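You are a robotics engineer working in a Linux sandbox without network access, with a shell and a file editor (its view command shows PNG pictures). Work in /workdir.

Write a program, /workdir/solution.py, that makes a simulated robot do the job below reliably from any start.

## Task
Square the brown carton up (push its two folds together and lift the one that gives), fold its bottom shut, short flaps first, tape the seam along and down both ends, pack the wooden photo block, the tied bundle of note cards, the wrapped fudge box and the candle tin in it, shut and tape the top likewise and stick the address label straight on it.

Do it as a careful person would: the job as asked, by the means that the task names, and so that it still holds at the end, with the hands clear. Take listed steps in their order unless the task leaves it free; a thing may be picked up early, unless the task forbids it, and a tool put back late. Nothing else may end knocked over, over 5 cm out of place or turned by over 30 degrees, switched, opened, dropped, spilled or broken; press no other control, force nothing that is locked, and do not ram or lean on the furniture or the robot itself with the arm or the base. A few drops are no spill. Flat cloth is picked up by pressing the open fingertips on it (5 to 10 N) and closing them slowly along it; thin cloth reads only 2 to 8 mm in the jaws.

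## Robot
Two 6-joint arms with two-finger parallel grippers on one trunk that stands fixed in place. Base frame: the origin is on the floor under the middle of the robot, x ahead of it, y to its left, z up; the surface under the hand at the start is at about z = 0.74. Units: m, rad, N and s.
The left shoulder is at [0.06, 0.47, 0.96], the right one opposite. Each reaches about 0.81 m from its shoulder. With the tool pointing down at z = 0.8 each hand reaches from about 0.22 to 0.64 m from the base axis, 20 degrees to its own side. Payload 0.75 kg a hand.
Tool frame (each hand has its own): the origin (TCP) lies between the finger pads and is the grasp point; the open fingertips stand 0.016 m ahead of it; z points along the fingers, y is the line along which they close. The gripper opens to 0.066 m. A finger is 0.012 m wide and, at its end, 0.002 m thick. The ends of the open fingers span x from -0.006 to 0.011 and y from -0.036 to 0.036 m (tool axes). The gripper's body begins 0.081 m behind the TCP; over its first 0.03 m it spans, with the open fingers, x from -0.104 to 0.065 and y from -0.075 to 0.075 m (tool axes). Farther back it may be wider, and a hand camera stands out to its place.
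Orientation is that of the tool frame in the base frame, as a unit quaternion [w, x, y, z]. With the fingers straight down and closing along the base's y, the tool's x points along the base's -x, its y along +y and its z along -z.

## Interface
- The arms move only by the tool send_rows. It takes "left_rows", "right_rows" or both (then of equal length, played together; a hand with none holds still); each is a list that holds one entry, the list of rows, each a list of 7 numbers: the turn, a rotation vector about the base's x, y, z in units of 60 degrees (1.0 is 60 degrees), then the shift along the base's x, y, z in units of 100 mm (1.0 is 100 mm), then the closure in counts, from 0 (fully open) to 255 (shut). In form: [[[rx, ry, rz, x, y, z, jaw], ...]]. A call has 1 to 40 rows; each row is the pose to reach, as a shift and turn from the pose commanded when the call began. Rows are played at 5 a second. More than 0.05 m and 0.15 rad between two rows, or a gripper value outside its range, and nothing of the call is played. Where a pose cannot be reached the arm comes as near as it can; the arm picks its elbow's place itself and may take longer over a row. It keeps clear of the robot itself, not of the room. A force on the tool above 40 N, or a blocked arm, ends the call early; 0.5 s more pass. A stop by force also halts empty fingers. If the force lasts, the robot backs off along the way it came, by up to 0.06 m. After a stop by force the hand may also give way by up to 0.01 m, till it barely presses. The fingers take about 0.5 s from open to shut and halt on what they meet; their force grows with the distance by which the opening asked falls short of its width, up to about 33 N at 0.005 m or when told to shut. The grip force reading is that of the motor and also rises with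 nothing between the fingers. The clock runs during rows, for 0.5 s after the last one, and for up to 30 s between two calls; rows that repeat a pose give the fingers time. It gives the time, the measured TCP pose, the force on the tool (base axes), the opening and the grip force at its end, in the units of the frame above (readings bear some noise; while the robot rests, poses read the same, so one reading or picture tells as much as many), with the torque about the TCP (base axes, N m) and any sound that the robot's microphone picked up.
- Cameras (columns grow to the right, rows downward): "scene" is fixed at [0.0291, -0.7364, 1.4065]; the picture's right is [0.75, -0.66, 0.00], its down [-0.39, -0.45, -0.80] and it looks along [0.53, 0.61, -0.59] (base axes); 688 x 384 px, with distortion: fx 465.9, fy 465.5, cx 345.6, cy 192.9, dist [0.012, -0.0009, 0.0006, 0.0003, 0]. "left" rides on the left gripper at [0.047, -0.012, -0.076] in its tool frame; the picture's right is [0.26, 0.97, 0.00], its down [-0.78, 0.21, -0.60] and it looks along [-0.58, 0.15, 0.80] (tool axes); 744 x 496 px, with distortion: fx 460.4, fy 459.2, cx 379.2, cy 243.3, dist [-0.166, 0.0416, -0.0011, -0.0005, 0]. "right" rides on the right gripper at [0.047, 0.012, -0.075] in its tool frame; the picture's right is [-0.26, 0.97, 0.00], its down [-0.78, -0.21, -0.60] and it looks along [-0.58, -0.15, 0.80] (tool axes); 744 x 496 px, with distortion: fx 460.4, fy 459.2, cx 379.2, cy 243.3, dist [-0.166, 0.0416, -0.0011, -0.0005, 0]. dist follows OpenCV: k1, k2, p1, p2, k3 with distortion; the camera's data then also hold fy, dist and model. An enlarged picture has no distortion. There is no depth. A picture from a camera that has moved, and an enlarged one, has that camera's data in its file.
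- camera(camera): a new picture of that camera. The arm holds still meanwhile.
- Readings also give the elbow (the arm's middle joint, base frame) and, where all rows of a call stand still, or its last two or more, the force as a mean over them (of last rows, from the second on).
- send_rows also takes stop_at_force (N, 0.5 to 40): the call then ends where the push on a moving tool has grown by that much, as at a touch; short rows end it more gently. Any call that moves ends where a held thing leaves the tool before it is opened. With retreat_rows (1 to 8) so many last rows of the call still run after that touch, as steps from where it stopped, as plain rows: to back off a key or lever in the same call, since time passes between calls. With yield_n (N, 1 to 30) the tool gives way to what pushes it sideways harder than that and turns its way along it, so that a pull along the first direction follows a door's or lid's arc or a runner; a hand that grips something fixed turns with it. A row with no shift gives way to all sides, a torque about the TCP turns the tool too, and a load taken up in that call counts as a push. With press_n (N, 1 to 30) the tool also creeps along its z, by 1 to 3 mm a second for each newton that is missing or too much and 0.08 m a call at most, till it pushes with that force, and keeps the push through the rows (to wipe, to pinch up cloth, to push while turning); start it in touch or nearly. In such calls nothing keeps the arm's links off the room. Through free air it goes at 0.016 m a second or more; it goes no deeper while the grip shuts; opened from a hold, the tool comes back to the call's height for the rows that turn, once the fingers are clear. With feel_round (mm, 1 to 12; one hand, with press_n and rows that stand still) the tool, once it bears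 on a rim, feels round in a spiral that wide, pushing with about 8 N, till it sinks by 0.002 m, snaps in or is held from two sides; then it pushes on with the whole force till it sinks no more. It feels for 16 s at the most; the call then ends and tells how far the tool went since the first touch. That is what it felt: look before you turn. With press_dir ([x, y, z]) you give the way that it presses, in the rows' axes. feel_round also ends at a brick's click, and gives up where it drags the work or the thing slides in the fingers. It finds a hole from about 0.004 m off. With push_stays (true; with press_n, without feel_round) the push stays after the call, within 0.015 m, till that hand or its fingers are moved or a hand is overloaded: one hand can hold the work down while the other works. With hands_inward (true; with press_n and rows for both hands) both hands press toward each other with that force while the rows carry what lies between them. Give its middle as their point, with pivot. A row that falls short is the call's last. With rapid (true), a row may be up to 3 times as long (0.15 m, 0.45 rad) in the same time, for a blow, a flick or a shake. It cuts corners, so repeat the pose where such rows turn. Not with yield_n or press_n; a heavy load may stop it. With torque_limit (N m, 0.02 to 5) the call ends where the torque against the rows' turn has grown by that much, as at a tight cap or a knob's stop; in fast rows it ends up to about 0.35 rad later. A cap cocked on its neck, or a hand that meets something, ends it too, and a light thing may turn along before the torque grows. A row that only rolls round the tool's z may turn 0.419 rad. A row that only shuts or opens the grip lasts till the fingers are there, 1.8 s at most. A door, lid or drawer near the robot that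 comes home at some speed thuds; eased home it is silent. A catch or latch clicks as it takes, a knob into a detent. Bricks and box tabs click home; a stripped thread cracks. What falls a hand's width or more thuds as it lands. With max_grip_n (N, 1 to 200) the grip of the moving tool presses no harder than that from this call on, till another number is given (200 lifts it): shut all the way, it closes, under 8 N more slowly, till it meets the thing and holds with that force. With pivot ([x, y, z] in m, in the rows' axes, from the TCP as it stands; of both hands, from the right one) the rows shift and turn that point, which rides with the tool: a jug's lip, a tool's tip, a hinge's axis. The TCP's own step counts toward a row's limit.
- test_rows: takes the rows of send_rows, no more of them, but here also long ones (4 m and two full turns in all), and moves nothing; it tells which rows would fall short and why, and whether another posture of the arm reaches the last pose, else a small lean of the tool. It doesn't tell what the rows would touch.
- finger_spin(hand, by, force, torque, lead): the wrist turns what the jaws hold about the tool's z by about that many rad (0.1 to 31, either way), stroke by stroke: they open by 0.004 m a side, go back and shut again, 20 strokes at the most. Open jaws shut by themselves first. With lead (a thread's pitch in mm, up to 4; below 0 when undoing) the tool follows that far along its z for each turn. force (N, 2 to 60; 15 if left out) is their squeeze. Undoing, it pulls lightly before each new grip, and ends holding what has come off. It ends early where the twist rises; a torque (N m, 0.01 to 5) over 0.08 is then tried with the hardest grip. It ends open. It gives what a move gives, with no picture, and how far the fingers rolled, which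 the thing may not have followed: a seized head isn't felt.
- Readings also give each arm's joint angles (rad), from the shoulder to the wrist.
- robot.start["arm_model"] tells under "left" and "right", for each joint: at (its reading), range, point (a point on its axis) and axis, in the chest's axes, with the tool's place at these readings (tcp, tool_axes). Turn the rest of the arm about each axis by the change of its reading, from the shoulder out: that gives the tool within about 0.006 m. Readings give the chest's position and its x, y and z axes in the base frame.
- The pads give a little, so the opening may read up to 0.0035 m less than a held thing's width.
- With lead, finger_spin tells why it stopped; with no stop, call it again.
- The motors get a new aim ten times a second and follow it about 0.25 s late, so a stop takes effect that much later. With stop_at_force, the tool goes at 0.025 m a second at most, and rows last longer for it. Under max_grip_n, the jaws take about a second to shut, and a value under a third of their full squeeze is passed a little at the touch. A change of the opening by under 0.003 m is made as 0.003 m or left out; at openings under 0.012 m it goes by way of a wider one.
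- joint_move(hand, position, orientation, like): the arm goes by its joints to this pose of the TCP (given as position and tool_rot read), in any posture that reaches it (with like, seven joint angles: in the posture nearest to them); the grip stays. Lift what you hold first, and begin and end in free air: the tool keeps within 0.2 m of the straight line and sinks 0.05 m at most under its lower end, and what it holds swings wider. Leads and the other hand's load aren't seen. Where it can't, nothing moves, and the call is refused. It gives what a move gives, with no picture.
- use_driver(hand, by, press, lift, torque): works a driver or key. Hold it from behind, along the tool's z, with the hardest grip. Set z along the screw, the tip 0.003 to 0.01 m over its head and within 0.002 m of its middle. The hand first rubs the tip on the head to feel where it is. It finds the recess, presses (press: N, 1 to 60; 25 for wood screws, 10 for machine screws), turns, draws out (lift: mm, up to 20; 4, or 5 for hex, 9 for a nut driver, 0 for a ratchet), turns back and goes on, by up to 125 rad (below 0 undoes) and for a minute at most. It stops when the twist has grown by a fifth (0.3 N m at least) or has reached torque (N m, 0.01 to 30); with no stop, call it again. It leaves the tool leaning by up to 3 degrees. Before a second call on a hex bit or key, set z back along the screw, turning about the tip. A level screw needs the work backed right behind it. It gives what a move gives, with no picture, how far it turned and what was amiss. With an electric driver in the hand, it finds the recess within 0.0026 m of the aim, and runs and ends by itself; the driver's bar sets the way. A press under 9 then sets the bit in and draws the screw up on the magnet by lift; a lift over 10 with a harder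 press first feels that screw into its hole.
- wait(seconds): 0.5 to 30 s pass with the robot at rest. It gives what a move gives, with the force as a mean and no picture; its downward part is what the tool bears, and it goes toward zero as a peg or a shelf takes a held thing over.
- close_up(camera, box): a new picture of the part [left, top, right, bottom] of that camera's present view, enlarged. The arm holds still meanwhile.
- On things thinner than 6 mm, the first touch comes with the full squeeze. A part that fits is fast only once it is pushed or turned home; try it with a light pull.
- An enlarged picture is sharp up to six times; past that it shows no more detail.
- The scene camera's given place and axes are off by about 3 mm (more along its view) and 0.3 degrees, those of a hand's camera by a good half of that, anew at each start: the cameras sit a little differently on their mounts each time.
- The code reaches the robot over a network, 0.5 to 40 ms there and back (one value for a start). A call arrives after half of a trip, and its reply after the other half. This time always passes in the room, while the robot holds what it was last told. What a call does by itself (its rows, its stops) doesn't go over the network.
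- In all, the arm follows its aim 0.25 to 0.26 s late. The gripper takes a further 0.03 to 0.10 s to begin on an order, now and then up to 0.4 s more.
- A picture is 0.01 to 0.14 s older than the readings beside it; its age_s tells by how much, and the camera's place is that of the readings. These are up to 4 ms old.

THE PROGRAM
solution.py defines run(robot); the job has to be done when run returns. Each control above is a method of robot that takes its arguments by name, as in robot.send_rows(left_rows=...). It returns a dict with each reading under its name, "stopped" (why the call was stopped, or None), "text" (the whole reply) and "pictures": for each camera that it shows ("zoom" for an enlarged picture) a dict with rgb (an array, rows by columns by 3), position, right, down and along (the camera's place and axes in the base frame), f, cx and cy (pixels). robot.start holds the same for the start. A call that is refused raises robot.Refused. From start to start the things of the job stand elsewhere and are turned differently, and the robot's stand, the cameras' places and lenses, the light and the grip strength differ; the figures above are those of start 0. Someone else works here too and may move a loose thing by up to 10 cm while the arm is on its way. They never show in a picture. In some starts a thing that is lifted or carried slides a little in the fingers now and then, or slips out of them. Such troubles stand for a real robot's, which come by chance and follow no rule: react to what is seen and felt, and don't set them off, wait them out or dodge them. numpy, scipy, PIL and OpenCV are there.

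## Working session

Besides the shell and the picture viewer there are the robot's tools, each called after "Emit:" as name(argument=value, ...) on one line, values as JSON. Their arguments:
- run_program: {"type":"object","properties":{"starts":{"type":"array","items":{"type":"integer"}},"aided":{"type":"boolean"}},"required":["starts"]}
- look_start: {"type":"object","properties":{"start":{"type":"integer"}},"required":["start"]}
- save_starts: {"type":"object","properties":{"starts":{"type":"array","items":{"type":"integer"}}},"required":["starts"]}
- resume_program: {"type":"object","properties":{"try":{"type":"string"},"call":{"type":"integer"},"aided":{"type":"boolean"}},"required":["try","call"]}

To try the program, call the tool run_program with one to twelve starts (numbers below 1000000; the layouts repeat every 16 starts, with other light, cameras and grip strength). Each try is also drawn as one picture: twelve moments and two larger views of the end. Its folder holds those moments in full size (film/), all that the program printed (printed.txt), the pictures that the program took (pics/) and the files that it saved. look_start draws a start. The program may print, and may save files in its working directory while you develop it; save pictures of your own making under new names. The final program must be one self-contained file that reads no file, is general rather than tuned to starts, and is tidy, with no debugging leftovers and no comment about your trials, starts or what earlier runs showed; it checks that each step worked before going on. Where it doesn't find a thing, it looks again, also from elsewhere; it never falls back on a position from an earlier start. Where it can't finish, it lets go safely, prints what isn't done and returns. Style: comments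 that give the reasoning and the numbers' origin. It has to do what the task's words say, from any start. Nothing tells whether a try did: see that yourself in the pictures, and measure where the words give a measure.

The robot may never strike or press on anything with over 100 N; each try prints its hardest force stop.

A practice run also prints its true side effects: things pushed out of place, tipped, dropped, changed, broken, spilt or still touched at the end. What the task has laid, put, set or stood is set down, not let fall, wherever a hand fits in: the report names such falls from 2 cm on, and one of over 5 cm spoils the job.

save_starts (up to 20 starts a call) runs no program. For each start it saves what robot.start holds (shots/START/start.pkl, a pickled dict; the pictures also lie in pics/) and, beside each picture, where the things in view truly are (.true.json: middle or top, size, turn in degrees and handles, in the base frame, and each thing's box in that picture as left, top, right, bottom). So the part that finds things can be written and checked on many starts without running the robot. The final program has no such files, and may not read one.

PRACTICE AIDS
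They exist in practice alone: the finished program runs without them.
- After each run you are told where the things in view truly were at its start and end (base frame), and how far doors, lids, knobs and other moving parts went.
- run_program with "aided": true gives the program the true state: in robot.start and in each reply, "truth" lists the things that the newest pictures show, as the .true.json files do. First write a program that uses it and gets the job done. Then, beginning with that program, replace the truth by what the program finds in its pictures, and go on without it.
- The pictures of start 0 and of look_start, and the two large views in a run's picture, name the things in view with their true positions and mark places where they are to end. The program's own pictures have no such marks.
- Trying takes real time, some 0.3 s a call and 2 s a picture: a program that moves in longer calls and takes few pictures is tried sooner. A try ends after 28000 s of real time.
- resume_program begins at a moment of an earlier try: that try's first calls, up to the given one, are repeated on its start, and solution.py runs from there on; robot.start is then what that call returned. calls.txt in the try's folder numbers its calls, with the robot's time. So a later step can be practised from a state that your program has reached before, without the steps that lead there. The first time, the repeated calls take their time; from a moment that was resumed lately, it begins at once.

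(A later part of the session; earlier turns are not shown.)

```bash
cd /workdir; cat > solution.py <<'E'
import numpy as np, pickle
from PIL import Image
def run(robot):
    print([a for a in dir(robot) if not a.startswith('_')])
    r=robot.close_up(camera='scene', box=[330,70,600,300]); print(r['text'])
    r=robot.close_up(camera='scene', box=[360,100,470,180])
    r=robot.close_up(camera='scene', box=[450,120,570,220])
    r=robot.close_up(camera='scene', box=[350,140,460,230])
    r=robot.close_up(camera='scene', box=[420,170,530,290])
    r=robot.close_up(camera='scene', box=[470,290,630,384])
    r=robot.close_up(camera='scene', box=[230,200,450,384])
    print(r.keys(), r['pictures']['zoom'].keys(), r['pictures']['zoom']['rgb'].shape)
    r=robot.send_rows(right_rows=[[[0,0,0,0,-0.3*(i+1),0,0] for i in range(9)]])
    print(r['text']); print(r.keys(), r['pictures'].keys())
    print(r.get('truth'))
    r=robot.camera(camera='right'); print(r['text'])
    r=robot.test_rows(right_rows=[[[0,0,0,3,0,0,0],[0,0,0,6,0,0,0]]]); print(r)
E
```

```text
(no output)
```

Emit:
run_program(starts=[0], aided=true)

```text
start 0: the program ran to its end; ended at 3 s after 10 calls; force stops 0; side effects: none; picture: runs/002_start0/film.png
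truly, at the start (base frame, m): brown carton middle [0.433, -0.187, 0.742], turned -98.0 degrees; wooden photo block middle [0.381, 0.142, 0.752], turned -179.0 degrees; brown carton inside top [0.391, -0.181, 0.813], turned -98.0 degrees; tied bundle of note cards middle [0.4, 0.016, 0.75], turned -112.0 degrees; wrapped fudge box middle [0.485, 0.18, 0.757], turned 86.0 degrees; candle tin middle [0.301, -0.026, 0.757], turned -81.0 degrees; address label middle [0.538, 0.02, 0.815], turned -74.0 degrees; brown carton back wall middle [0.413, -0.326, 0.751], turned to 178.0 degrees (shut 90.0, open 0.0); brown carton back bottom flap middle [0.33, -0.314, 0.751], turned to 0.0 degrees (shut 90.0, open 0.0); brown carton right wall middle [0.408, -0.356, 0.744], turned to 2.0 degrees (shut 90.0, open 0.0); brown carton right bottom flap middle [0.329, -0.344, 0.744], turned to -0.0 degrees (shut 90.0, open 0.0); brown carton back top flap middle [0.496, -0.338, 0.751], turned to 0.0 degrees (shut 90.0, open 0.0); brown carton right top flap middle [0.488, -0.367, 0.744], turned to -0.0 degrees (shut 90.0, open 0.0); brown carton front bottom flap middle [0.35, -0.175, 0.742], turned to 0.0 degrees (shut 90.0, open 0.0); brown carton left wall middle [0.437, -0.157, 0.748], turned to 2.0 degrees (shut 90.0, open 0.0); brown carton left bottom flap middle [0.358, -0.146, 0.748], turned to 0.0 degrees (shut 90.0, open 0.0)
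truly, at the end (base frame, m): brown carton middle [0.433, -0.187, 0.742], turned -98.0 degrees; wooden photo block middle [0.381, 0.142, 0.752], turned -179.0 degrees; brown carton inside top [0.391, -0.181, 0.813], turned -98.0 degrees; tied bundle of note cards middle [0.4, 0.016, 0.75], turned -112.0 degrees; wrapped fudge box middle [0.485, 0.18, 0.757], turned 86.0 degrees; candle tin middle [0.301, -0.026, 0.757], turned -81.0 degrees; address label middle [0.538, 0.02, 0.815], turned -74.0 degrees; red tape gun middle [0.49, -0.592, 0.769], turned -4.0 degrees; label feeder middle [0.563, 0.027, 0.777], turned -74.0 degrees; brown carton left bottom flap middle [0.358, -0.146, 0.748], turned to 0.0 degrees (shut 90.0, open 0.0); brown carton right wall middle [0.408, -0.356, 0.744], turned to 2.0 degrees (shut 90.0, open 0.0); brown carton right bottom flap middle [0.329, -0.344, 0.744], turned to -0.0 degrees (shut 90.0, open 0.0); brown carton right top flap middle [0.488, -0.367, 0.744], turned to -0.0 degrees (shut 90.0, open 0.0); brown carton left wall middle [0.437, -0.157, 0.748], turned to 2.0 degrees (shut 90.0, open 0.0); brown carton back wall middle [0.413, -0.326, 0.751], turned to 178.0 degrees (shut 90.0, open 0.0); brown carton front bottom flap middle [0.35, -0.175, 0.742], turned to 0.0 degrees (shut 90.0, open 0.0)
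truly, parts that move: brown carton back wall turns from 90 (shut) to 0 (open) degrees: 178 at the start, 178 to 178 on the way, 178 at the end; brown carton back bottom flap turns from 90 (shut) to 0 (open) degrees: 0 at the start, 0 to 0 on the way, 0 at the end; brown carton right wall turns from 90 (shut) to 0 (open) degrees: 2 at the start, 2 to 2 on the way, 2 at the end; brown carton right bottom flap turns from 90 (shut) to 0 (open) degrees: -0 at the start, -0 to -0 on the way, -0 at the end; brown carton back top flap turns from 90 (shut) to 0 (open) degrees: 0 at the start, 0 to 0 on the way, 0 at the end; brown carton right top flap turns from 90 (shut) to 0 (open) degrees: -0 at the start, -0 to -0 on the way, -0 at the end; brown carton front bottom flap turns from 90 (shut) to 0 (open) degrees: 0 at the start, 0 to 0 on the way, 0 at the end; brown carton left wall turns from 90 (shut) to 0 (open) degrees: 2 at the start, 2 to 2 on the way, 2 at the end
ton inside', 'top': [0.391, -0.181, 0.813], 'size': [0.188, 0.128], 'yaw': -98.0}, {'name': 'tied bundle of note cards', 'centre': [0.4, 0.016, 0.75], 'size': [0.052, 0.074, 0.02], 'yaw': -112.0, 'tilt': 0, 'foot_top_z': [0.74, 0.76]}, {'name': 'wrapped fudge box', 'centre': [0.485, 0.18, 0.757], 'size': [0.05, 0.068, 0.034], 'yaw': 86.0, 'tilt': 0, 'foot_top_z': [0.74, 0.774]}, {'name': 'candle tin', 'centre': [0.301, -0.026, 0.757], 'size': [0.052, 0.052, 0.035], 'yaw': -81.0, 'tilt': 0, 'foot_top_z': [0.74, 0.775]}, {'name': 'address label', 'centre': [0.538, 0.02, 0.815], 'size': [0.076, 0.114, 0.0], 'yaw': -74.0, 'tilt': 0, 'foot_top_z': [0.814, 0.816]}, {'name': 'red tape gun', 'centre': [0.49, -0.592, 0.769], 'size': [0.307, 0.125, 0.058], 'yaw': -4.0, 'tilt': 0, 'foot_top_z': [0.74, 0.798], 'handles':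 [[0.395, -0.602, 0.769]]}, {'name': 'label feeder', 'centre': [0.563, 0.027, 0.777], 'size': [0.12, 0.118, 0.075], 'yaw': -74.0, 'tilt': 0, 'foot_top_z': [0.74, 0.815]}, {'name': 'brown carton left bottom flap', 'centre': [0.358, -0.146, 0.748], 'handles': [[0.328, -0.164, 0.749]], 'moves': 'turns', 'axis': [-0.14, -0.99, 0.03], 'pivot': [0.393, -0.151, 0.748], 'now': 0.0, 'shut_open': [90.0, 0.0]}, {'name': 'brown carton right wall', 'centre': [0.408, -0.356, 0.744], 'moves': 'turns', 'axis': [-0.99, 0.14, 0.0], 'pivot': [0.419, -0.286, 0.743], 'now': 2.0, 'shut_open': [90.0, 0.0]}, {'name': 'brown carton right bottom flap', 'centre': [0.329, -0.344, 0.744], 'handles': [[0.306, -0.318, 0.743]], 'moves': 'turns', 'axis': [0.14, 0.99, -0.03], 'pivot': [0.365, -0.349, 0.744], 'now': -0.0, 'shut_open': [90.0, 0.0]}, {'name': 'brown carton right top flap', 'centre': [0.488, -0.367, 0.744], 'handles': [[0.515, -0.371, 0.744]], 'moves': 'turns', 'axis': [-0.14, -0.99, 0.03], 'pivot': [0.452, -0.362, 0.744], 'now': -0.0, 'shut_open': [90.0, 0.0]}, {'name': 'brown carton left wall', 'centre': [0.437, -0.157, 0.748], 'moves': 'turns', 'axis': [-0.99, 0.14, 0.0], 'pivot': [0.427, -0.227, 0.749], 'now': 2.0, 'shut_open': [90.0, 0.0]}, {'name': 'brown carton back wall', 'centre': [0.413, -0.326, 0.751], 'moves': 'turns', 'axis': [-0.99, 0.14, 0.0], 'pivot': [0.399, -0.425, 0.749], 'now': 178.0, 'shut_open': [90.0, 0.0]}, {'name': 'brown carton front bottom flap', 'centre': [0.35, -0.175, 0.742], 'handles': [[0.328, -0.139, 0.742]], 'moves': 'turns', 'axis': [0.14, 0.99, 0.0], 'pivot': [0.385, -0.18, 0.742], 'now': 0.0, 'shut_open': [90.0, 0.0]}], 'pictures': {}}
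```

```bash
cd /workdir; ls -R runs/002_start0; cut -c1-400 runs/002_start0/printed.txt | head -80; cat runs/002_start0/calls.txt
```

```text
runs/002_start0:
calls.txt
film
film.png
pics
printed.txt
solution.py

runs/002_start0/film:
00_0s.png
01_0s.png
02_0s.png
03_0s.png
04_0s.png
05_0s.png
06_3s.png
07_3s.png
08_3s.png
09_3s.png
10_3s.png
11_3s.png

runs/002_start0/pics:
000_left.json
000_left.png
000_right.json
000_right.png
000_scene.json
000_scene.png
001_zoom.json
001_zoom.png
002_zoom.json
002_zoom.png
003_zoom.json
003_zoom.png
004_zoom.json
004_zoom.png
005_zoom.json
005_zoom.png
006_zoom.json
006_zoom.png
007_zoom.json
007_zoom.png
009_right.json
009_right.png
['Refused', 'start']
1.66 times; it has an f, cx and cy of its own
dict_keys(['stopped', 'text', '2.08 times; it has an f, cx and cy of its own', 'truth', 'pictures']) dict_keys(['position', 'right', 'down', 'along', 'f', 'cx', 'cy', 'age_s', 'rgb']) (382, 688, 3)
time: 2.8
left_position: [0.3437, 0.0798, 1.0195]
left_tool_rot: [-0.007, 0.003, 1.0, 0.01]
left_contact_force: [0.4, -1.7, 0.3]
left_ft_torque: [0.07, 0.03, 0.02]
left_gripper_width: 0.066
left_grip_force: 0.2
left_joint angles: [0.941, 0.466, 0.0, 1.045, 0.002, 1.655, 0.935]
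left_elbow: [0.1709, 0.3178, 1.2009]
right_position: [0.3767, -0.5656, 1.0381]
right_tool_rot: [-0.01, 0.001, 1.0, 0.001]
right_contact_force: [-3.8, 2.1, -2.3]
right_ft_torque: [-0.01, -0.01, -0.05]
right_gripper_width: 0.066
right_grip_force: 0.1
right_joint angles: [-0.29, -0.079, 0.0, 1.737, -0.005, 1.504, -0.29]
right_elbow: [0.0939, -0.48, 1.264]
right joints allow a turn about the tool's z of: [3.316, -2.618]
chest position: [-0.0002, -0.0, 0.9602]
chest axes: [[1.0, 0.0, 0.0], [0.0, 1.0, 0.0], [0.0, 0.0, 1.0]]
dict_keys(['stopped', 'text', 'time', 'left_position', 'left_tool_rot', 'left_contact_force', 'left_ft_torque', 'left_gripper_width', 'left_grip_force', 'left_joint angles', 'left_elbow', 'right_position', 'right_tool_rot', 'right_contact_force', 'right_ft_torque', 'right_gripper_width', 'right_grip_force', 'right_joint angles', 'right_elbow', "right joints allow a turn about the tool's z of", 'ch
[{'name': 'brown carton', 'centre': [0.433, -0.187, 0.742], 'size': [0.2, 0.096, 0.004], 'yaw': -98.0, 'tilt': 0, 'foot_top_z': [0.74, 0.743]}, {'name': 'wooden photo block', 'centre': [0.381, 0.142, 0.752], 'size': [0.054, 0.076, 0.024], 'yaw': -179.0, 'tilt': 0, 'foot_top_z': [0.74, 0.764]}, {'name': 'brown carton inside', 'top': [0.391, -0.181, 0.813], 'size': [0.188, 0.128], 'yaw': -98.0}, {'n
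taken
{'stopped': None, 'text': 'right hand would fall short: row 1, 2 (row 1: the arm is stretched; short by 0.095 m and 0.0 rad; no clear posture reaches the last pose from here)', 'right hand would fall short': 'row 1, 2 (row 1: the arm is stretched; short by 0.095 m and 0.0 rad; no clear posture reaches the last pose from here)', 'truth': [{'name': 'brown carton', 'centre': [0.433, -0.187, 0.742], '
1 0.1 s close_up
2 0.1 s close_up
3 0.2 s close_up
4 0.2 s close_up
5 0.3 s close_up
6 0.3 s close_up
7 0.4 s close_up
8 2.8 s send_rows
9 2.8 s camera
10 2.9 s test_rows
```

View /workdir/runs/002_start0/film.png

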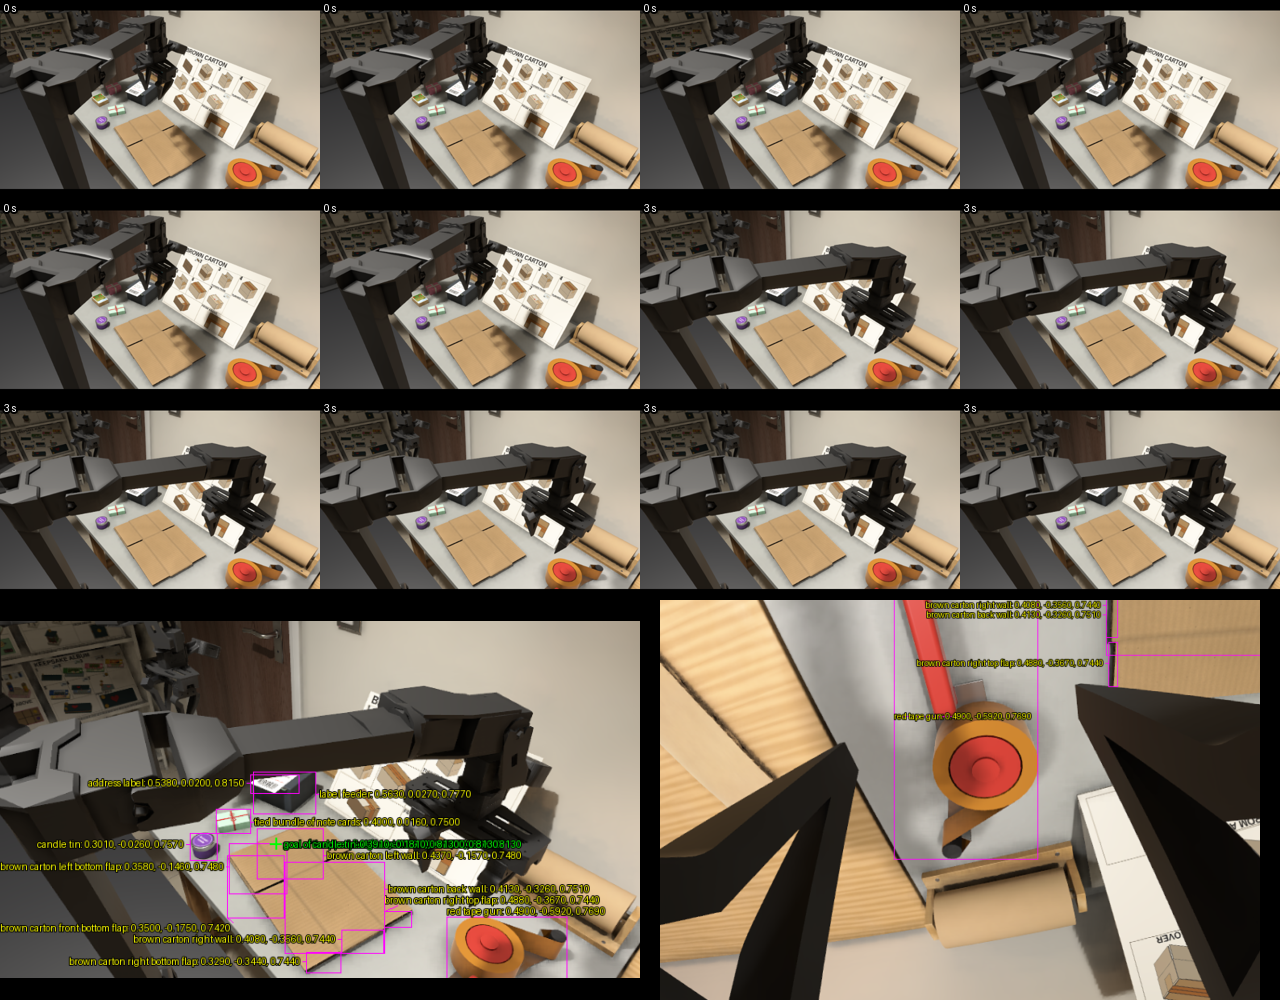

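```bash
cd /workdir; cat > mont.py <<'E'
import sys
from PIL import Image, ImageDraw
def mont(files,out,cols=2,w=None,labels=True):
    ims=[Image.open(f).convert('RGB') for f in files]
    if w: ims=[i.resize((w,int(i.height*w/i.width)),Image.LANCZOS) for i in ims]
    W=max(i.width for i in ims);H=max(i.height for i in ims)
    M=Image.new('RGB',(W*cols,H*((len(ims)+cols-1)//cols)))
    d=ImageDraw.Draw(M)
    for k,i in enumerate(ims):
        M.paste(i,((k%cols)*W,(k//cols)*H))
        if labels: d.text(((k%cols)*W+3,(k//cols)*H+3),'/'.join(files[k].split('/')[-1:]),fill=(0,255,255))
    M.save(out)
if __name__=='__main__':
    cols=int(sys.argv[1]); w=int(sys.argv[2]) or None
    mont(sys.argv[3:],'v/m.png',cols,w)
E
python3 mont.py 2 0 runs/002_start0/pics/00[1-7]_zoom.png runs/002_start0/pics/009_right.png
```

```text
(no output)
```

View /workdir/v/m.png

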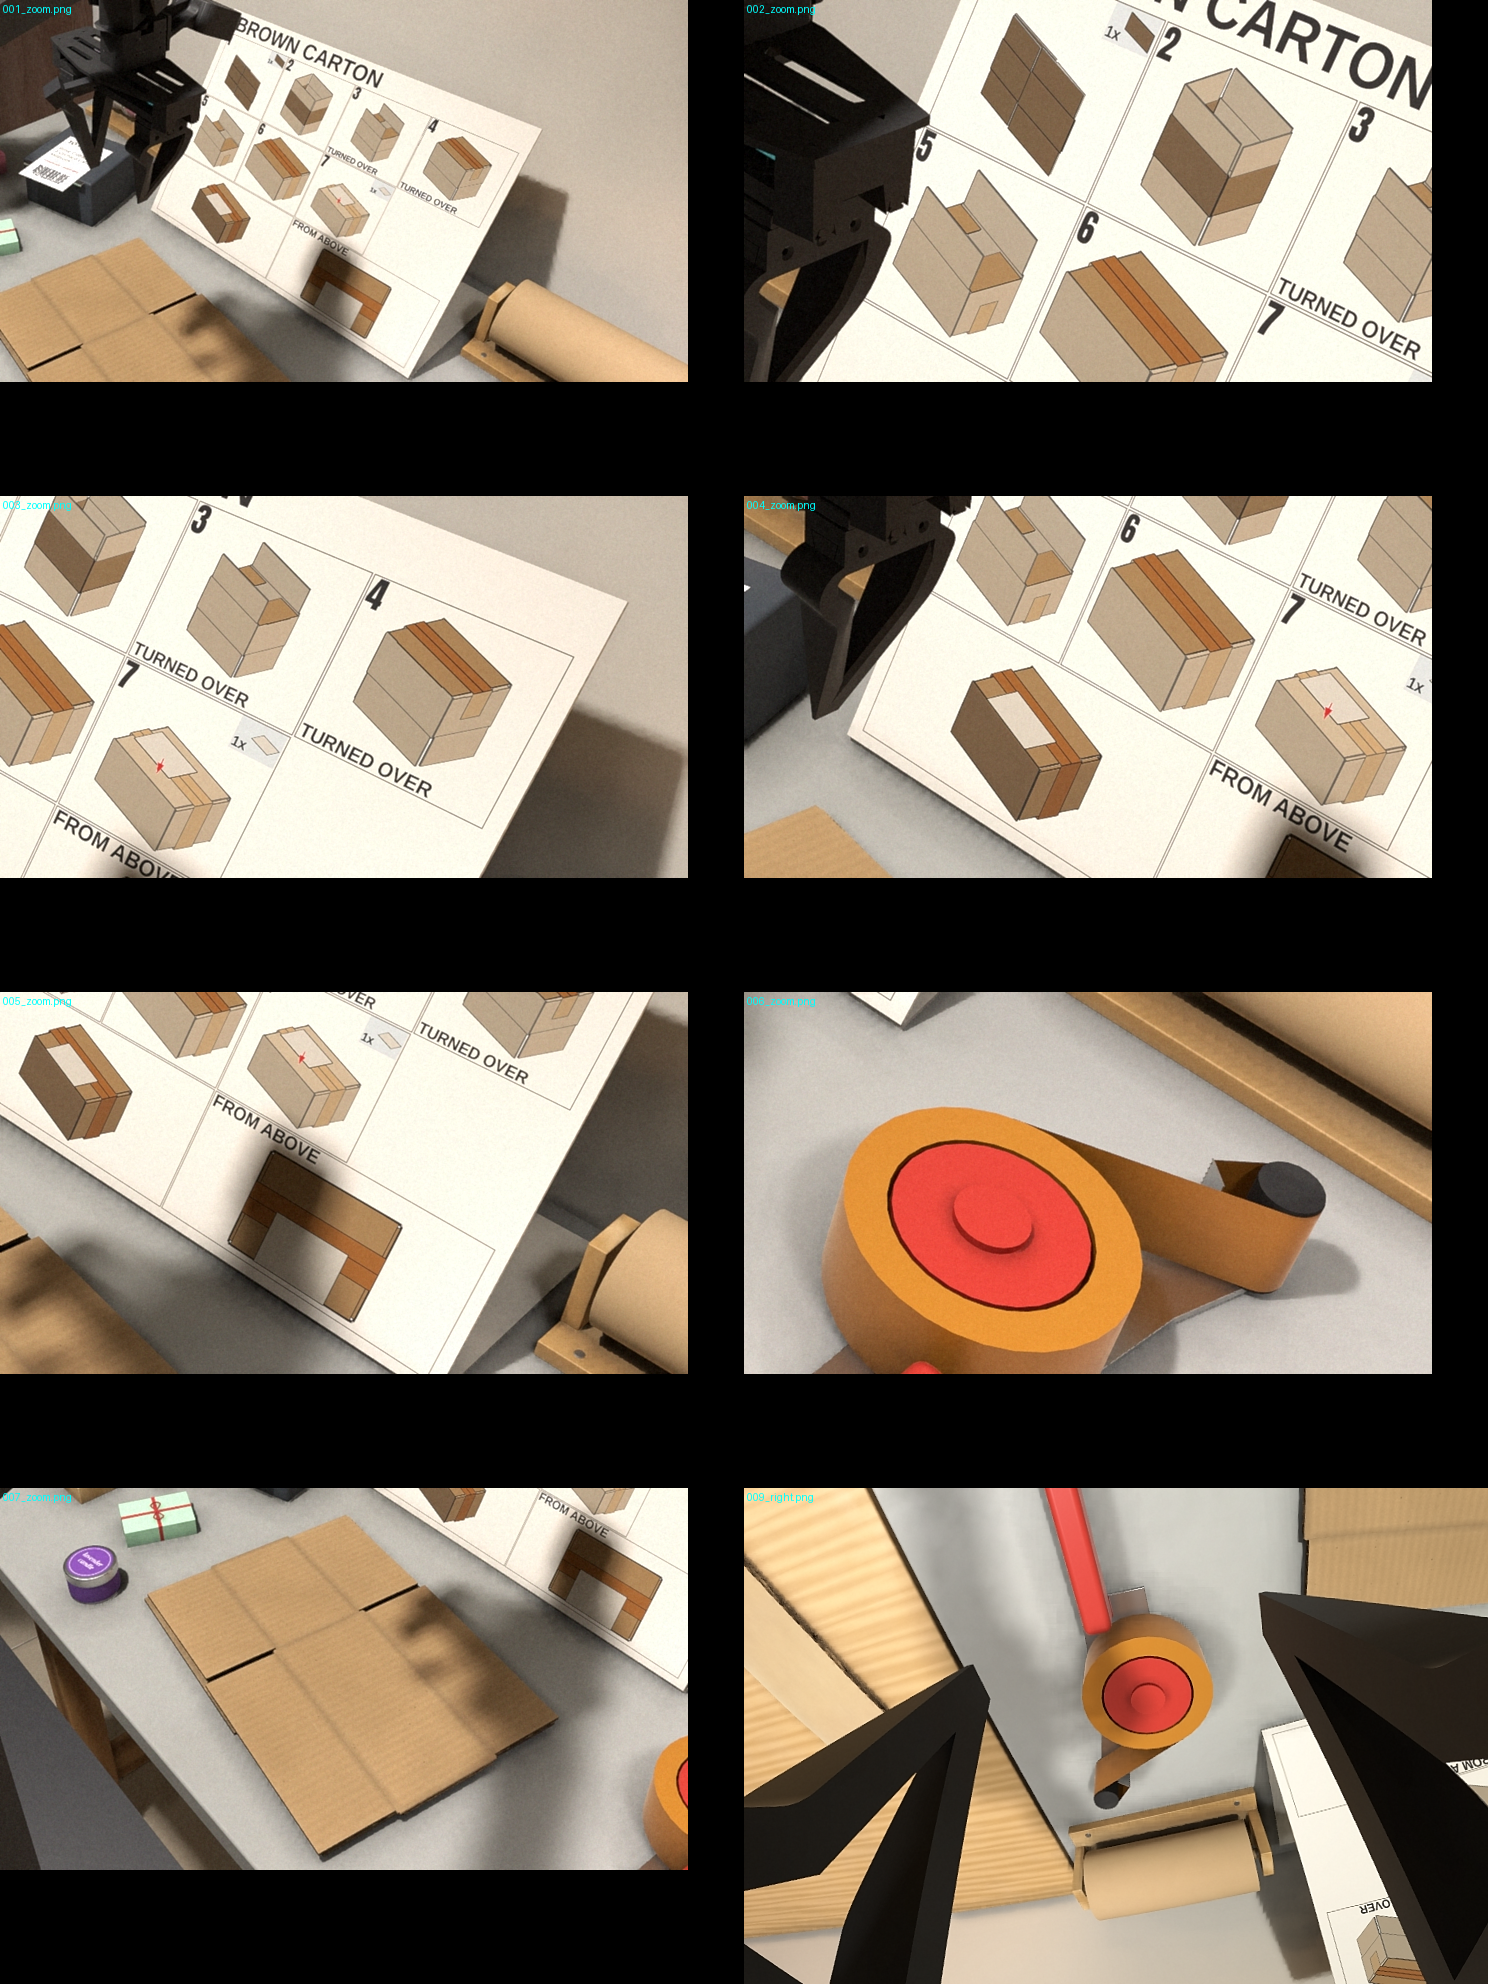

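```bash
cd /workdir; mkdir -p src; cat > src/a_base.py <<'E'
import math
import numpy as np
import cv2
from scipy.optimize import least_squares
from scipy.spatial.transform import Rotation

X, Y, Z = np.eye(3)
DEG = math.pi / 180
SIDES = ("left", "right")


def vec(*a):
    return np.array(a, float)


def unit(v):
    v = np.asarray(v, float)
    return v / (np.linalg.norm(v) + 1e-12)


def rot(axis, angle=None):
    """Rotation matrix from an axis and angle, or from a rotation vector."""
    v = np.asarray(axis, float) if angle is None else unit(axis) * angle
    return cv2.Rodrigues(v.reshape(3, 1).copy())[0]


def rotvec(R):
    return Rotation.from_matrix(R).as_rotvec()


def pose(p=(0, 0, 0), R=None):
    T = np.eye(4)
    T[:3, 3] = p
    if R is not None:
        T[:3, :3] = R
    return T


def inv(T):
    return pose(-T[:3, :3].T @ T[:3, 3], T[:3, :3].T)


def apply(T, p):
    return np.asarray(p, float) @ T[:3, :3].T + T[:3, 3]


def shifted(T, d):
    return pose(T[:3, 3] + d, T[:3, :3])


def turned(T, axis, angle, about):
    """The pose T after a turn about a line through the point `about`."""
    R = rot(axis, angle)
    return pose(about + R @ (T[:3, 3] - about), R @ T[:3, :3])


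def aim(z, y):
    """Tool axes with the fingers along z, closing as nearly along y as that allows."""
    z = unit(z)
    x = unit(np.cross(y, z))
    return np.column_stack([x, np.cross(z, x), z])


def blend(A, B, s):
    R = rot(rotvec(B[:3, :3] @ A[:3, :3].T) * s) @ A[:3, :3]
    return pose(A[:3, 3] + s * (B[:3, 3] - A[:3, 3]), R)


def gap(A, B):
    """Distance and angle between two poses."""
    return np.linalg.norm(B[:3, 3] - A[:3, 3]), np.linalg.norm(rotvec(B[:3, :3] @ A[:3, :3].T))


def wrap(a, period=2 * math.pi):
    return (a + period / 2) % period - period / 2


def heading(a):
    return vec(math.cos(a), math.sin(a), 0)
E
cat > src/x_dev.py <<'E'

import pickle
class Arm0:
    def __init__(s, side, st):
        s.side=side; s.update(st); s.cmd=s.read.copy(); s.jaw=0
    def update(s,r):
        k=s.side
        if k+'_position' not in r: return
        q=r[k+'_tool_rot']
        s.read=pose(r[k+'_position'],Rotation.from_quat([q[1],q[2],q[3],q[0]]).as_matrix())
        s.force=np.array(r[k+'_contact_force']); s.width=r[k+'_gripper_width']; s.q=np.array(r[k+'_joint angles']); s.grip=r[k+'_grip_force']
        s.torque=np.array(r[k+'_ft_torque'])
class Dev:
    def __init__(s,robot):
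        s.robot=robot; s.L=Arm0('left',robot.start); s.R=Arm0('right',robot.start); s.last=robot.start; s.log=[]; s.n=0
        s.truth={}; s.note(robot.start,'start')
    def note(s,r,what):
        s.last=r; s.L.update(r); s.R.update(r)
        for t in r.get('truth',[]) or []: s.truth[t['name']]=t
        s.log.append((s.n,what,{k:(v if k!='pictures' else {c:{a:b for a,b in p.items() if a!='rgb'} for c,p in v.items()}) for k,v in r.items()},s.L.cmd.copy(),s.R.cmd.copy()))
    def call(s,name,**kw):
        r=getattr(s.robot,name)(**kw); s.n+=1; s.note(r,(name,kw)); return r
    def save(s):
        pickle.dump(s.log,open('log.pkl','wb'))
    def play(s,paths,jaws={},**kw):
        # paths: {arm:[poses]}
        n=max(len(p) for p in paths.values())
        for i0 in range(0,n,40):
            args={}
            for a,p in paths.items():
                rows=[]
                for i in range(i0,min(n,i0+40)):
                    T=p[min(i,len(p)-1)]
                    j=jaws.get(a,a.jaw)
                    rows.append([float(v) for v in np.r_[rotvec(T[:3,:3]@a.cmd[:3,:3].T)/(60*DEG),(T[:3,3]-a.cmd[:3,3])*10,j]])
                args[a.side+'_rows']=[rows]; a.cmd=T.copy(); a.jaw=j
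            r=s.call('send_rows',**args,**kw)
            if r['stopped']:
                print('  stopped:',r['stopped'])
                for a in paths: a.cmd=a.read.copy()
                break
        return r
    def line(s,A,B,v=0.03,w=0.12):
        d,a=gap(A,B); n=max(1,math.ceil(d/v),math.ceil(a/w))
        return [blend(A,B,(i+1)/n) for i in range(n)]
    def go(s,a,*Ts,v=0.03,w=0.12,jaw=None,**kw):
        p=[];A=a.cmd
        for T in Ts: p+=s.line(A,T,v,w); A=T
        return s.play({a:p},{} if jaw is None else {a:jaw},**kw)
    def go2(s,TL,TR,v=0.03,w=0.12,**kw):
        n=max(len(s.line(s.L.cmd,TL,v,w)),len(s.line(s.R.cmd,TR,v,w)))
        return s.play({s.L:[blend(s.L.cmd,TL,(i+1)/n) for i in range(n)],s.R:[blend(s.R.cmd,TR,(i+1)/n) for i in range(n)]},**kw)
    def grip(s,a,j,**kw):
        return s.play({a:[a.cmd]},{a:j},**kw)
    def show(s,a,tag=''):
        e=rotvec(a.read[:3,:3]@a.cmd[:3,:3].T)/DEG
        extra=[l for l in s.last['text'].split('\n') if not l.startswith(('left_','right_','chest','time','left joints','right joints'))]
        print(f"[{s.n}] t={s.last.get('time')} {tag} {a.side} p={np.round(a.read[:3,3],4)} err={np.round((a.read[:3,3]-a.cmd[:3,3])*1000,1)} rot={np.round(e,1)} F={a.force} w={a.width} g={a.grip} q={np.delete(a.q,2)}",extra or '')
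    def cam(s,c): return s.call('camera',camera=c)
    def zoom(s,c,box): return s.call('close_up',camera=c,box=[int(b) for b in box])
def cam_in_tool(st,side):
    p=st['pictures'][side]; q=st[side+'_tool_rot']
    T=pose(st[side+'_position'],Rotation.from_quat([q[1],q[2],q[3],q[0]]).as_matrix())
    return inv(T)@pose(p['position'],np.column_stack([p['right'],p['down'],p['along']]))
np.set_printoptions(suppress=True,precision=4,linewidth=200)
E
cat > e1.py <<'E'
def run(robot):
    d=Dev(robot); R=d.R; L=d.L
    C=cam_in_tool(robot.start,'right'); print(C, cam_in_tool(robot.start,'left'))
    down=aim(-Z,Y)
    # views of the gun
    def view(a,p,R_,tag):
        d.go(a,pose(p,R_)); d.show(a,tag); return d.cam(a.side)
    view(R,vec(0.40,-0.25,1.0),rot(Y,35*DEG)@down,'carton')
    view(R,vec(0.45,-0.58,0.98),rot(Y,35*DEG)@down,'gun top')
    view(R,vec(0.54,-0.58,0.88),rot(Y,30*DEG)@down,'gun top roller')
    d.zoom('right',[250,200,500,400])
    view(R,vec(0.54,-0.50,0.85),rot(Z,-80*DEG)@rot(Y,-15*DEG)@down,'gun from +y')
    view(R,vec(0.42,-0.50,0.85),rot(Z,-80*DEG)@rot(Y,-15*DEG)@down,'gun from +y handle')
    d.go(R,pose(vec(0.45,-0.58,0.98),down))
    view(R,vec(0.52,-0.68,0.85),rot(Z,70*DEG)@rot(Y,-15*DEG)@down,'gun from -y')
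    d.go(R,pose(vec(0.40,-0.58,0.98),down))
    view(R,vec(0.33,-0.47,0.80),rot(Z,60*DEG)@rot(Y,-25*DEG)@down,'carton fold')
    d.go(R,pose(vec(0.40,-0.45,1.0),down))
    view(L,vec(0.42,0.02,0.90),rot(Y,0*DEG)@down,'label')
    view(L,vec(0.42,0.10,0.86),rot(Z,-40*DEG)@rot(Y,-30*DEG)@down,'label side')
    d.go(L,pose(vec(0.36,0.1,1.0),down))
    d.go(R,pose(vec(0.36,-0.15,1.0),rot(Z,90*DEG)@rot(Y,-55*DEG)@down)); d.cam('right')
    d.go(L,pose(vec(0.36,0.1,1.0),rot(Z,-90*DEG)@down)); d.cam('right')
    d.go(L,pose(vec(0.36,0.1,1.0),rot(Z,0*DEG)@down),jaw=255); d.cam('right')
    d.save()
E
cat src/a_base.py src/x_dev.py e1.py > solution.py
```

```text
(no output)
```

Emit:
run_program(starts=[0], aided=true)

```text
start 0: the program ran to its end; ended at 42 s after 29 calls; force stops 0; side effects: none; picture: runs/003_start0/film.png
truly, at the start (base frame, m): brown carton middle [0.433, -0.187, 0.742], turned -98.0 degrees; wooden photo block middle [0.381, 0.142, 0.752], turned -179.0 degrees; brown carton inside top [0.391, -0.181, 0.813], turned -98.0 degrees; tied bundle of note cards middle [0.4, 0.016, 0.75], turned -112.0 degrees; wrapped fudge box middle [0.485, 0.18, 0.757], turned 86.0 degrees; candle tin middle [0.301, -0.026, 0.757], turned -81.0 degrees; address label middle [0.538, 0.02, 0.815], turned -74.0 degrees; brown carton back wall middle [0.413, -0.326, 0.751], turned to 178.0 degrees (shut 90.0, open 0.0); brown carton back bottom flap middle [0.33, -0.314, 0.751], turned to 0.0 degrees (shut 90.0, open 0.0); brown carton right wall middle [0.408, -0.356, 0.744], turned to 2.0 degrees (shut 90.0, open 0.0); brown carton right bottom flap middle [0.329, -0.344, 0.744], turned to -0.0 degrees (shut 90.0, open 0.0); brown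 carton back top flap middle [0.496, -0.338, 0.751], turned to 0.0 degrees (shut 90.0, open 0.0); brown carton right top flap middle [0.488, -0.367, 0.744], turned to -0.0 degrees (shut 90.0, open 0.0); brown carton front bottom flap middle [0.35, -0.175, 0.742], turned to 0.0 degrees (shut 90.0, open 0.0); brown carton left wall middle [0.437, -0.157, 0.748], turned to 2.0 degrees (shut 90.0, open 0.0); brown carton left bottom flap middle [0.358, -0.146, 0.748], turned to 0.0 degrees (shut 90.0, open 0.0)
truly, at the end (base frame, m): brown carton middle [0.433, -0.187, 0.742], turned -98.0 degrees; wooden photo block middle [0.381, 0.142, 0.752], turned -179.0 degrees; brown carton inside top [0.391, -0.181, 0.813], turned -98.0 degrees; tied bundle of note cards middle [0.4, 0.016, 0.75], turned -112.0 degrees; wrapped fudge box middle [0.485, 0.18, 0.757], turned 86.0 degrees; candle tin middle [0.301, -0.026, 0.757], turned -81.0 degrees; address label middle [0.538, 0.02, 0.815], turned -74.0 degrees; brown carton left bottom flap middle [0.358, -0.146, 0.748], turned to 0.0 degrees (shut 90.0, open 0.0); brown carton front bottom flap middle [0.35, -0.175, 0.742], turned to 0.0 degrees (shut 90.0, open 0.0); brown carton left wall middle [0.437, -0.157, 0.748], turned to 2.0 degrees (shut 90.0, open 0.0); brown carton left top flap middle [0.516, -0.169, 0.748], turned to 0.0 degrees (shut 90.0, open 0.0); brown carton back bottom flap middle [0.33, -0.314, 0.751], turned to 0.0 degrees (shut 90.0, open 0.0); brown carton front top flap middle [0.516, -0.199, 0.742], turned to 0.0 degrees (shut 90.0, open 0.0); brown carton back wall middle [0.413, -0.326, 0.751], turned to 178.0 degrees (shut 90.0, open 0.0); label feeder middle [0.563, 0.027, 0.777], turned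 -74.0 degrees; brown carton right bottom flap middle [0.329, -0.344, 0.744], turned to -0.0 degrees (shut 90.0, open 0.0)
truly, parts that move: brown carton back wall turns from 90 (shut) to 0 (open) degrees: 178 at the start, 178 to 178 on the way, 178 at the end; brown carton back bottom flap turns from 90 (shut) to 0 (open) degrees: 0 at the start, 0 to 0 on the way, 0 at the end; brown carton right wall turns from 90 (shut) to 0 (open) degrees: 2 at the start, 2 to 2 on the way, 2 at the end; brown carton right bottom flap turns from 90 (shut) to 0 (open) degrees: -0 at the start, -0 to -0 on the way, -0 at the end; brown carton back top flap turns from 90 (shut) to 0 (open) degrees: 0 at the start, 0 to 0 on the way, 0 at the end; brown carton right top flap turns from 90 (shut) to 0 (open) degrees: -0 at the start, -0 to -0 on the way, -0 at the end; brown carton front bottom flap turns from 90 (shut) to 0 (open) degrees: 0 at the start, 0 to 0 on the way, 0 at the end; brown carton left wall turns from 90 (shut) to 0 (open) degrees: 2 at the start, 2 to 2 on the way, 2 at the end
[[-0.2568 -0.7766 -0.5753  0.0478]
 [ 0.9665 -0.2057 -0.1536  0.0121]
 [ 0.0009 -0.5955  0.8033 -0.0755]
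 [ 0.      0.      0.      1.    ]] [[ 0.2564 -0.7766 -0.5754  0.0469]
 [ 0.9666  0.206   0.1523 -0.0121]
 [ 0.0003 -0.5953  0.8035 -0.0752]
 [ 0.      0.      0.      1.    ]]
[1] t=1.6 carton right p=[ 0.3989 -0.2496  0.9996] err=[-1.1  0.4 -0.4] rot=[-0.3 -0.6 -0. ] F=[-6.1 -2.2 -1.8] w=0.066 g=0.1 q=[0.456 0.534 1.115 0.278 2.03  0.511] 
[3] t=4.6 gun top right p=[ 0.4498 -0.5769  0.9808] err=[-0.2  3.1  0.8] rot=[ 0.8  0.2 -0.6] F=[-6.1  1.8 -1.6] w=0.066 g=0.0 q=[-0.215  0.599  1.072 -0.122  2.073 -0.236] 
[5] t=6.2 gun top roller right p=[ 0.5385 -0.5802  0.8808] err=[-1.5 -0.2  0.8] rot=[ 0.7  0.6 -0.5] F=[-9.8  2.1 -0.7] w=0.066 g=0.1 q=[-0.192  1.063  0.513 -0.096  2.093 -0.213] 
[8] t=9.8 gun from +y right p=[ 0.5355 -0.499   0.8395] err=[ -4.5   1.  -10.5] rot=[-0.6  1.3  0.4] F=[ 3.7  0.1 -2.7] w=0.066 g=0.0 q=[ 0.051  0.565  1.525 -0.309  1.059  1.59 ] 
[10] t=11.4 gun from +y handle right p=[ 0.4191 -0.5009  0.8477] err=[-0.9 -0.9 -2.3] rot=[-0.6  0.8 -0.1] F=[ 4.6 -0.3 -1.6] w=0.066 g=0.1 q=[ 0.061  0.236  2.054 -0.356  0.867  1.691] 
[13] t=17.1 gun from -y right p=[ 0.5166 -0.6753  0.848 ] err=[-3.4  4.7 -2. ] rot=[ 1.6  1.6 -0. ] F=[-6.1  3.8 -0.2] w=0.066 g=0.0 q=[-0.527  0.689  1.269  0.278  1.281 -1.838] 
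[16] t=22.6 carton fold right p=[ 0.3296 -0.4706  0.8069] err=[-0.4 -0.6  6.9] rot=[0.9 0.4 0.3] F=[ 1.5 -0.3  1.8] w=0.066 g=0.0 q=[-0.323  0.127  2.512  0.852  0.6   -2.114] 
[19] t=26.9 label left p=[0.4173 0.0187 0.8995] err=[-2.7 -1.3 -0.5] rot=[0.1 0.2 0. ] F=[-7.2  8.1 -1.9] w=0.066 g=0.0 q=[0.901 0.934 0.607 0.002 1.604 0.901] 
[21] t=29.2 label side left p=[0.4161 0.1004 0.8562] err=[-3.9  0.4 -3.8] rot=[ 0.2  1.6 -0.2] F=[ 4.  -5.8 -1.4] w=0.066 g=0.0 q=[ 0.822  0.419  1.789 -0.106  0.436  0.209]
```

```bash
cd /workdir; ls runs/003_start0 runs/003_start0/pics | tr '\n' ' '; cd runs/003_start0/pics; cd /workdir; python3 mont.py 2 0 runs/003_start0/pics/0{04_right,06_right,07_zoom,09_right,11_right,14_right}.png
```

```text
runs/003_start0: calls.txt film film.png log.pkl pics printed.txt solution.py  runs/003_start0/pics: 000_left.json 000_left.png 000_right.json 000_right.png 000_scene.json 000_scene.png 002_right.json 002_right.png 004_right.json 004_right.png 007_right.json 007_right.png 008_zoom.json 008_zoom.png 010_right.json 010_right.png 013_right.json 013_right.png 017_right.json 017_right.png 021_right.json 021_right.png 024_left.json 024_left.png 027_left.json 027_left.png 031_right.json 031_right.png 033_right.json 033_right.png 036_right.json 036_right.png Traceback (most recent call last):
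  File "/workdir/mont.py", line 15, in <module>
    mont(sys.argv[3:],'v/m.png',cols,w)
    ~~~~^^^^^^^^^^^^^^^^^^^^^^^^^^^^^^^
  File "/workdir/mont.py", line 4, in mont
    ims=[Image.open(f).convert('RGB') for f in files]
         ~~~~~~~~~~^^^
    fp = builtins.open(filename, "rb")
FileNotFoundError: [Errno 2] No such file or directory: 'runs/003_start0/pics/006_right.png'
```

View /workdir/v/m.png

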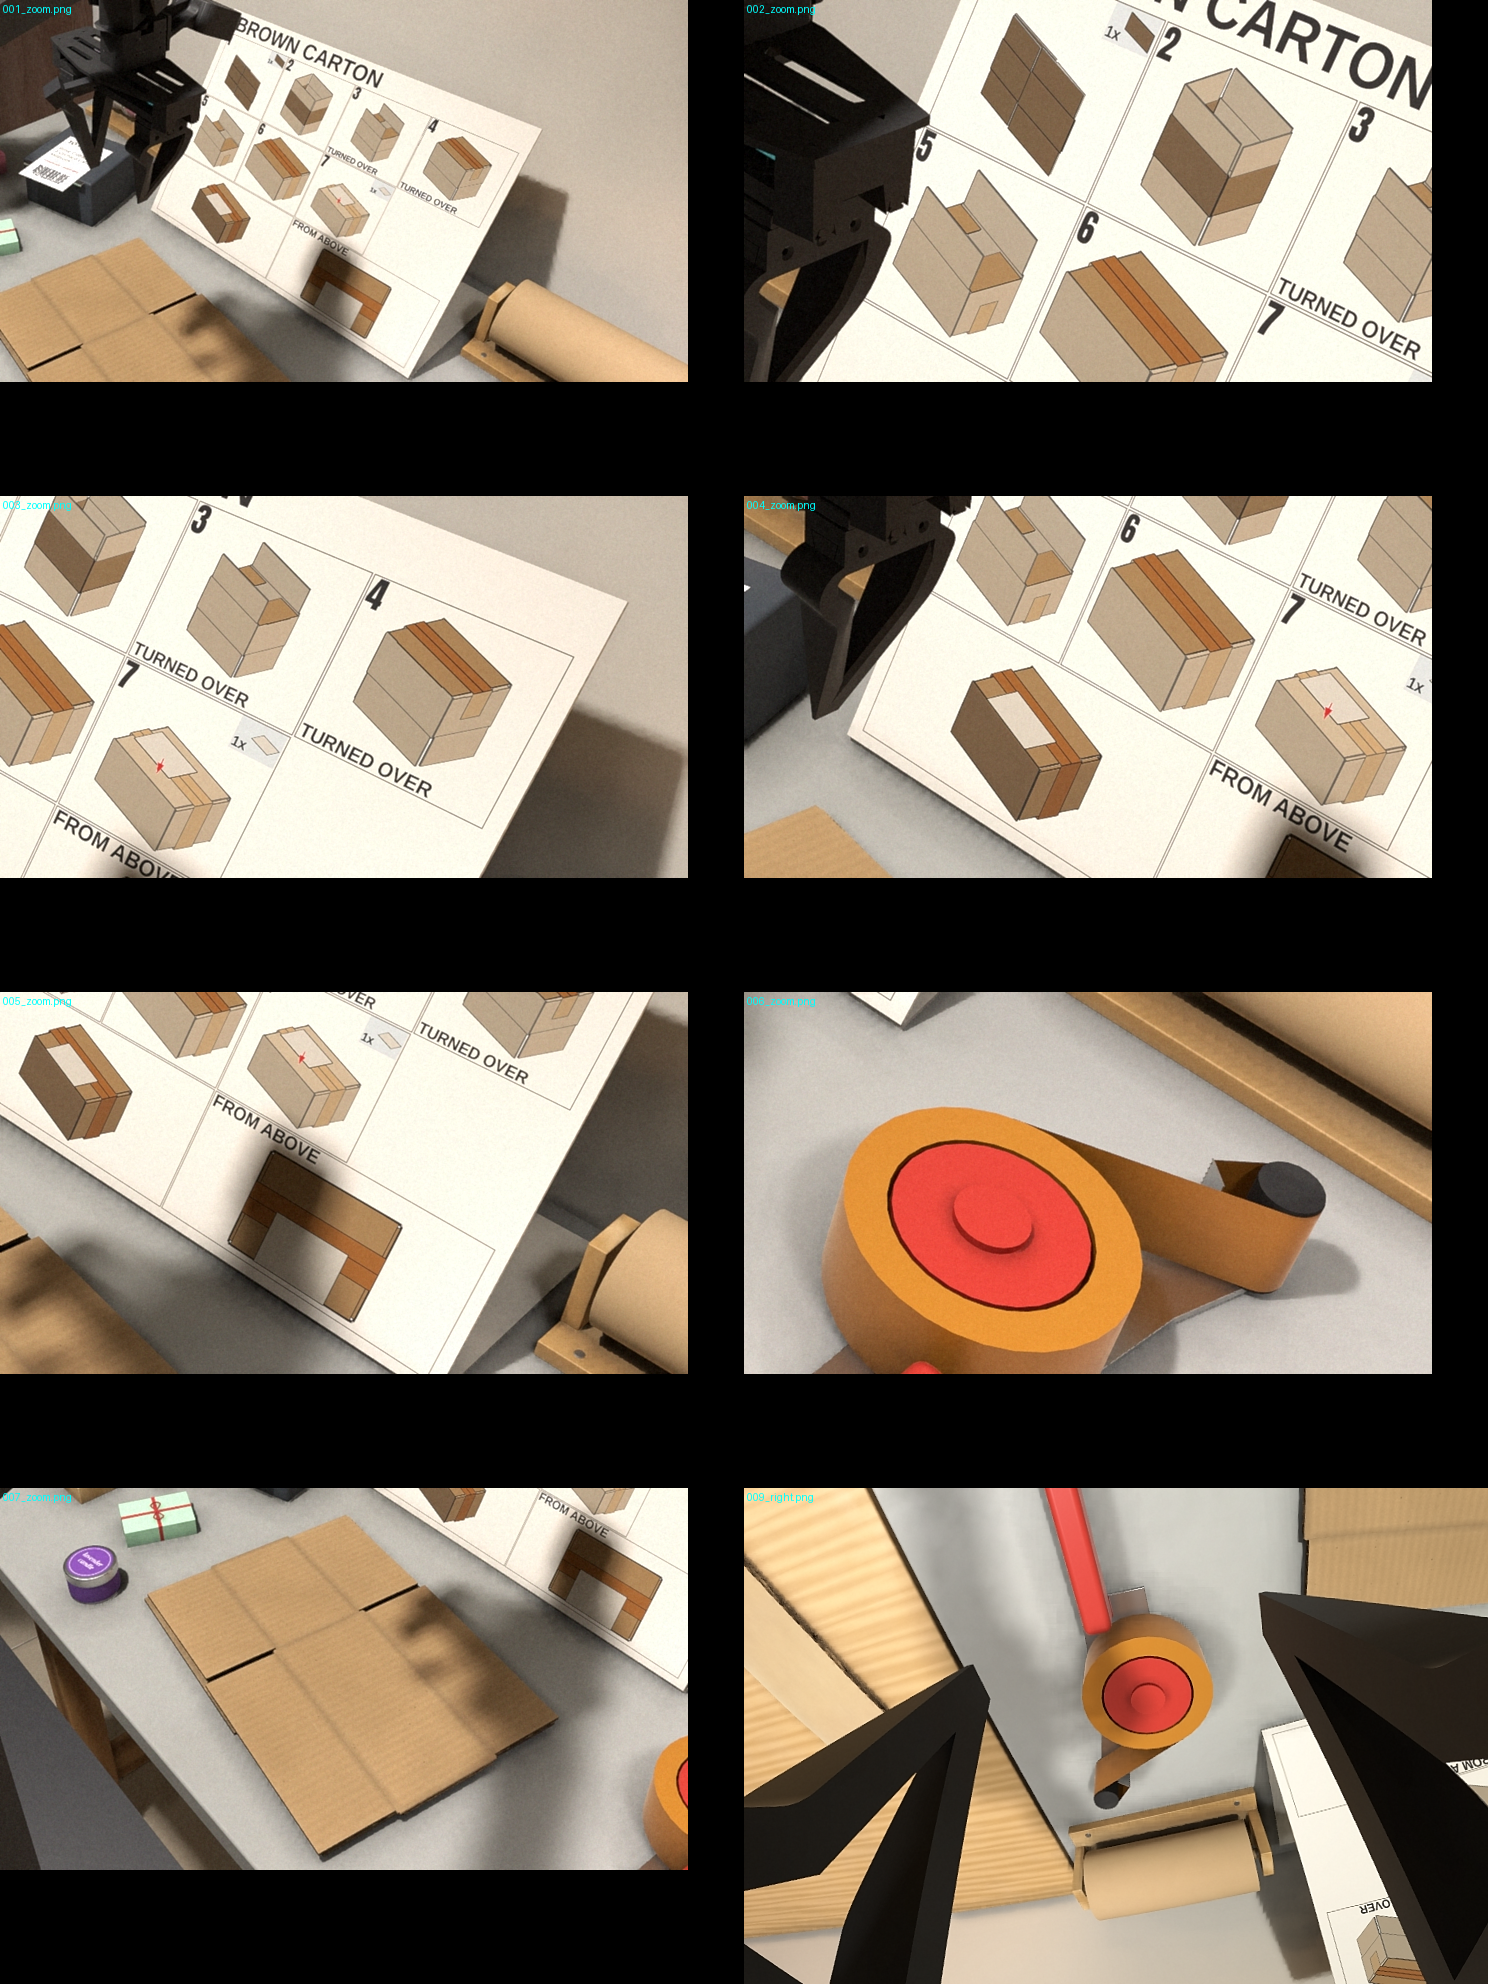

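```bash
cd /workdir; sed -i 's/^import sys/import sys,os\nif os.path.exists("v\/m.png") and __name__=="__main__": os.remove("v\/m.png")/' mont.py; python3 mont.py 2 0 runs/003_start0/pics/0{04_right,07_right,08_zoom,10_right,13_right,17_right}.png
```

```text
(no output)
```

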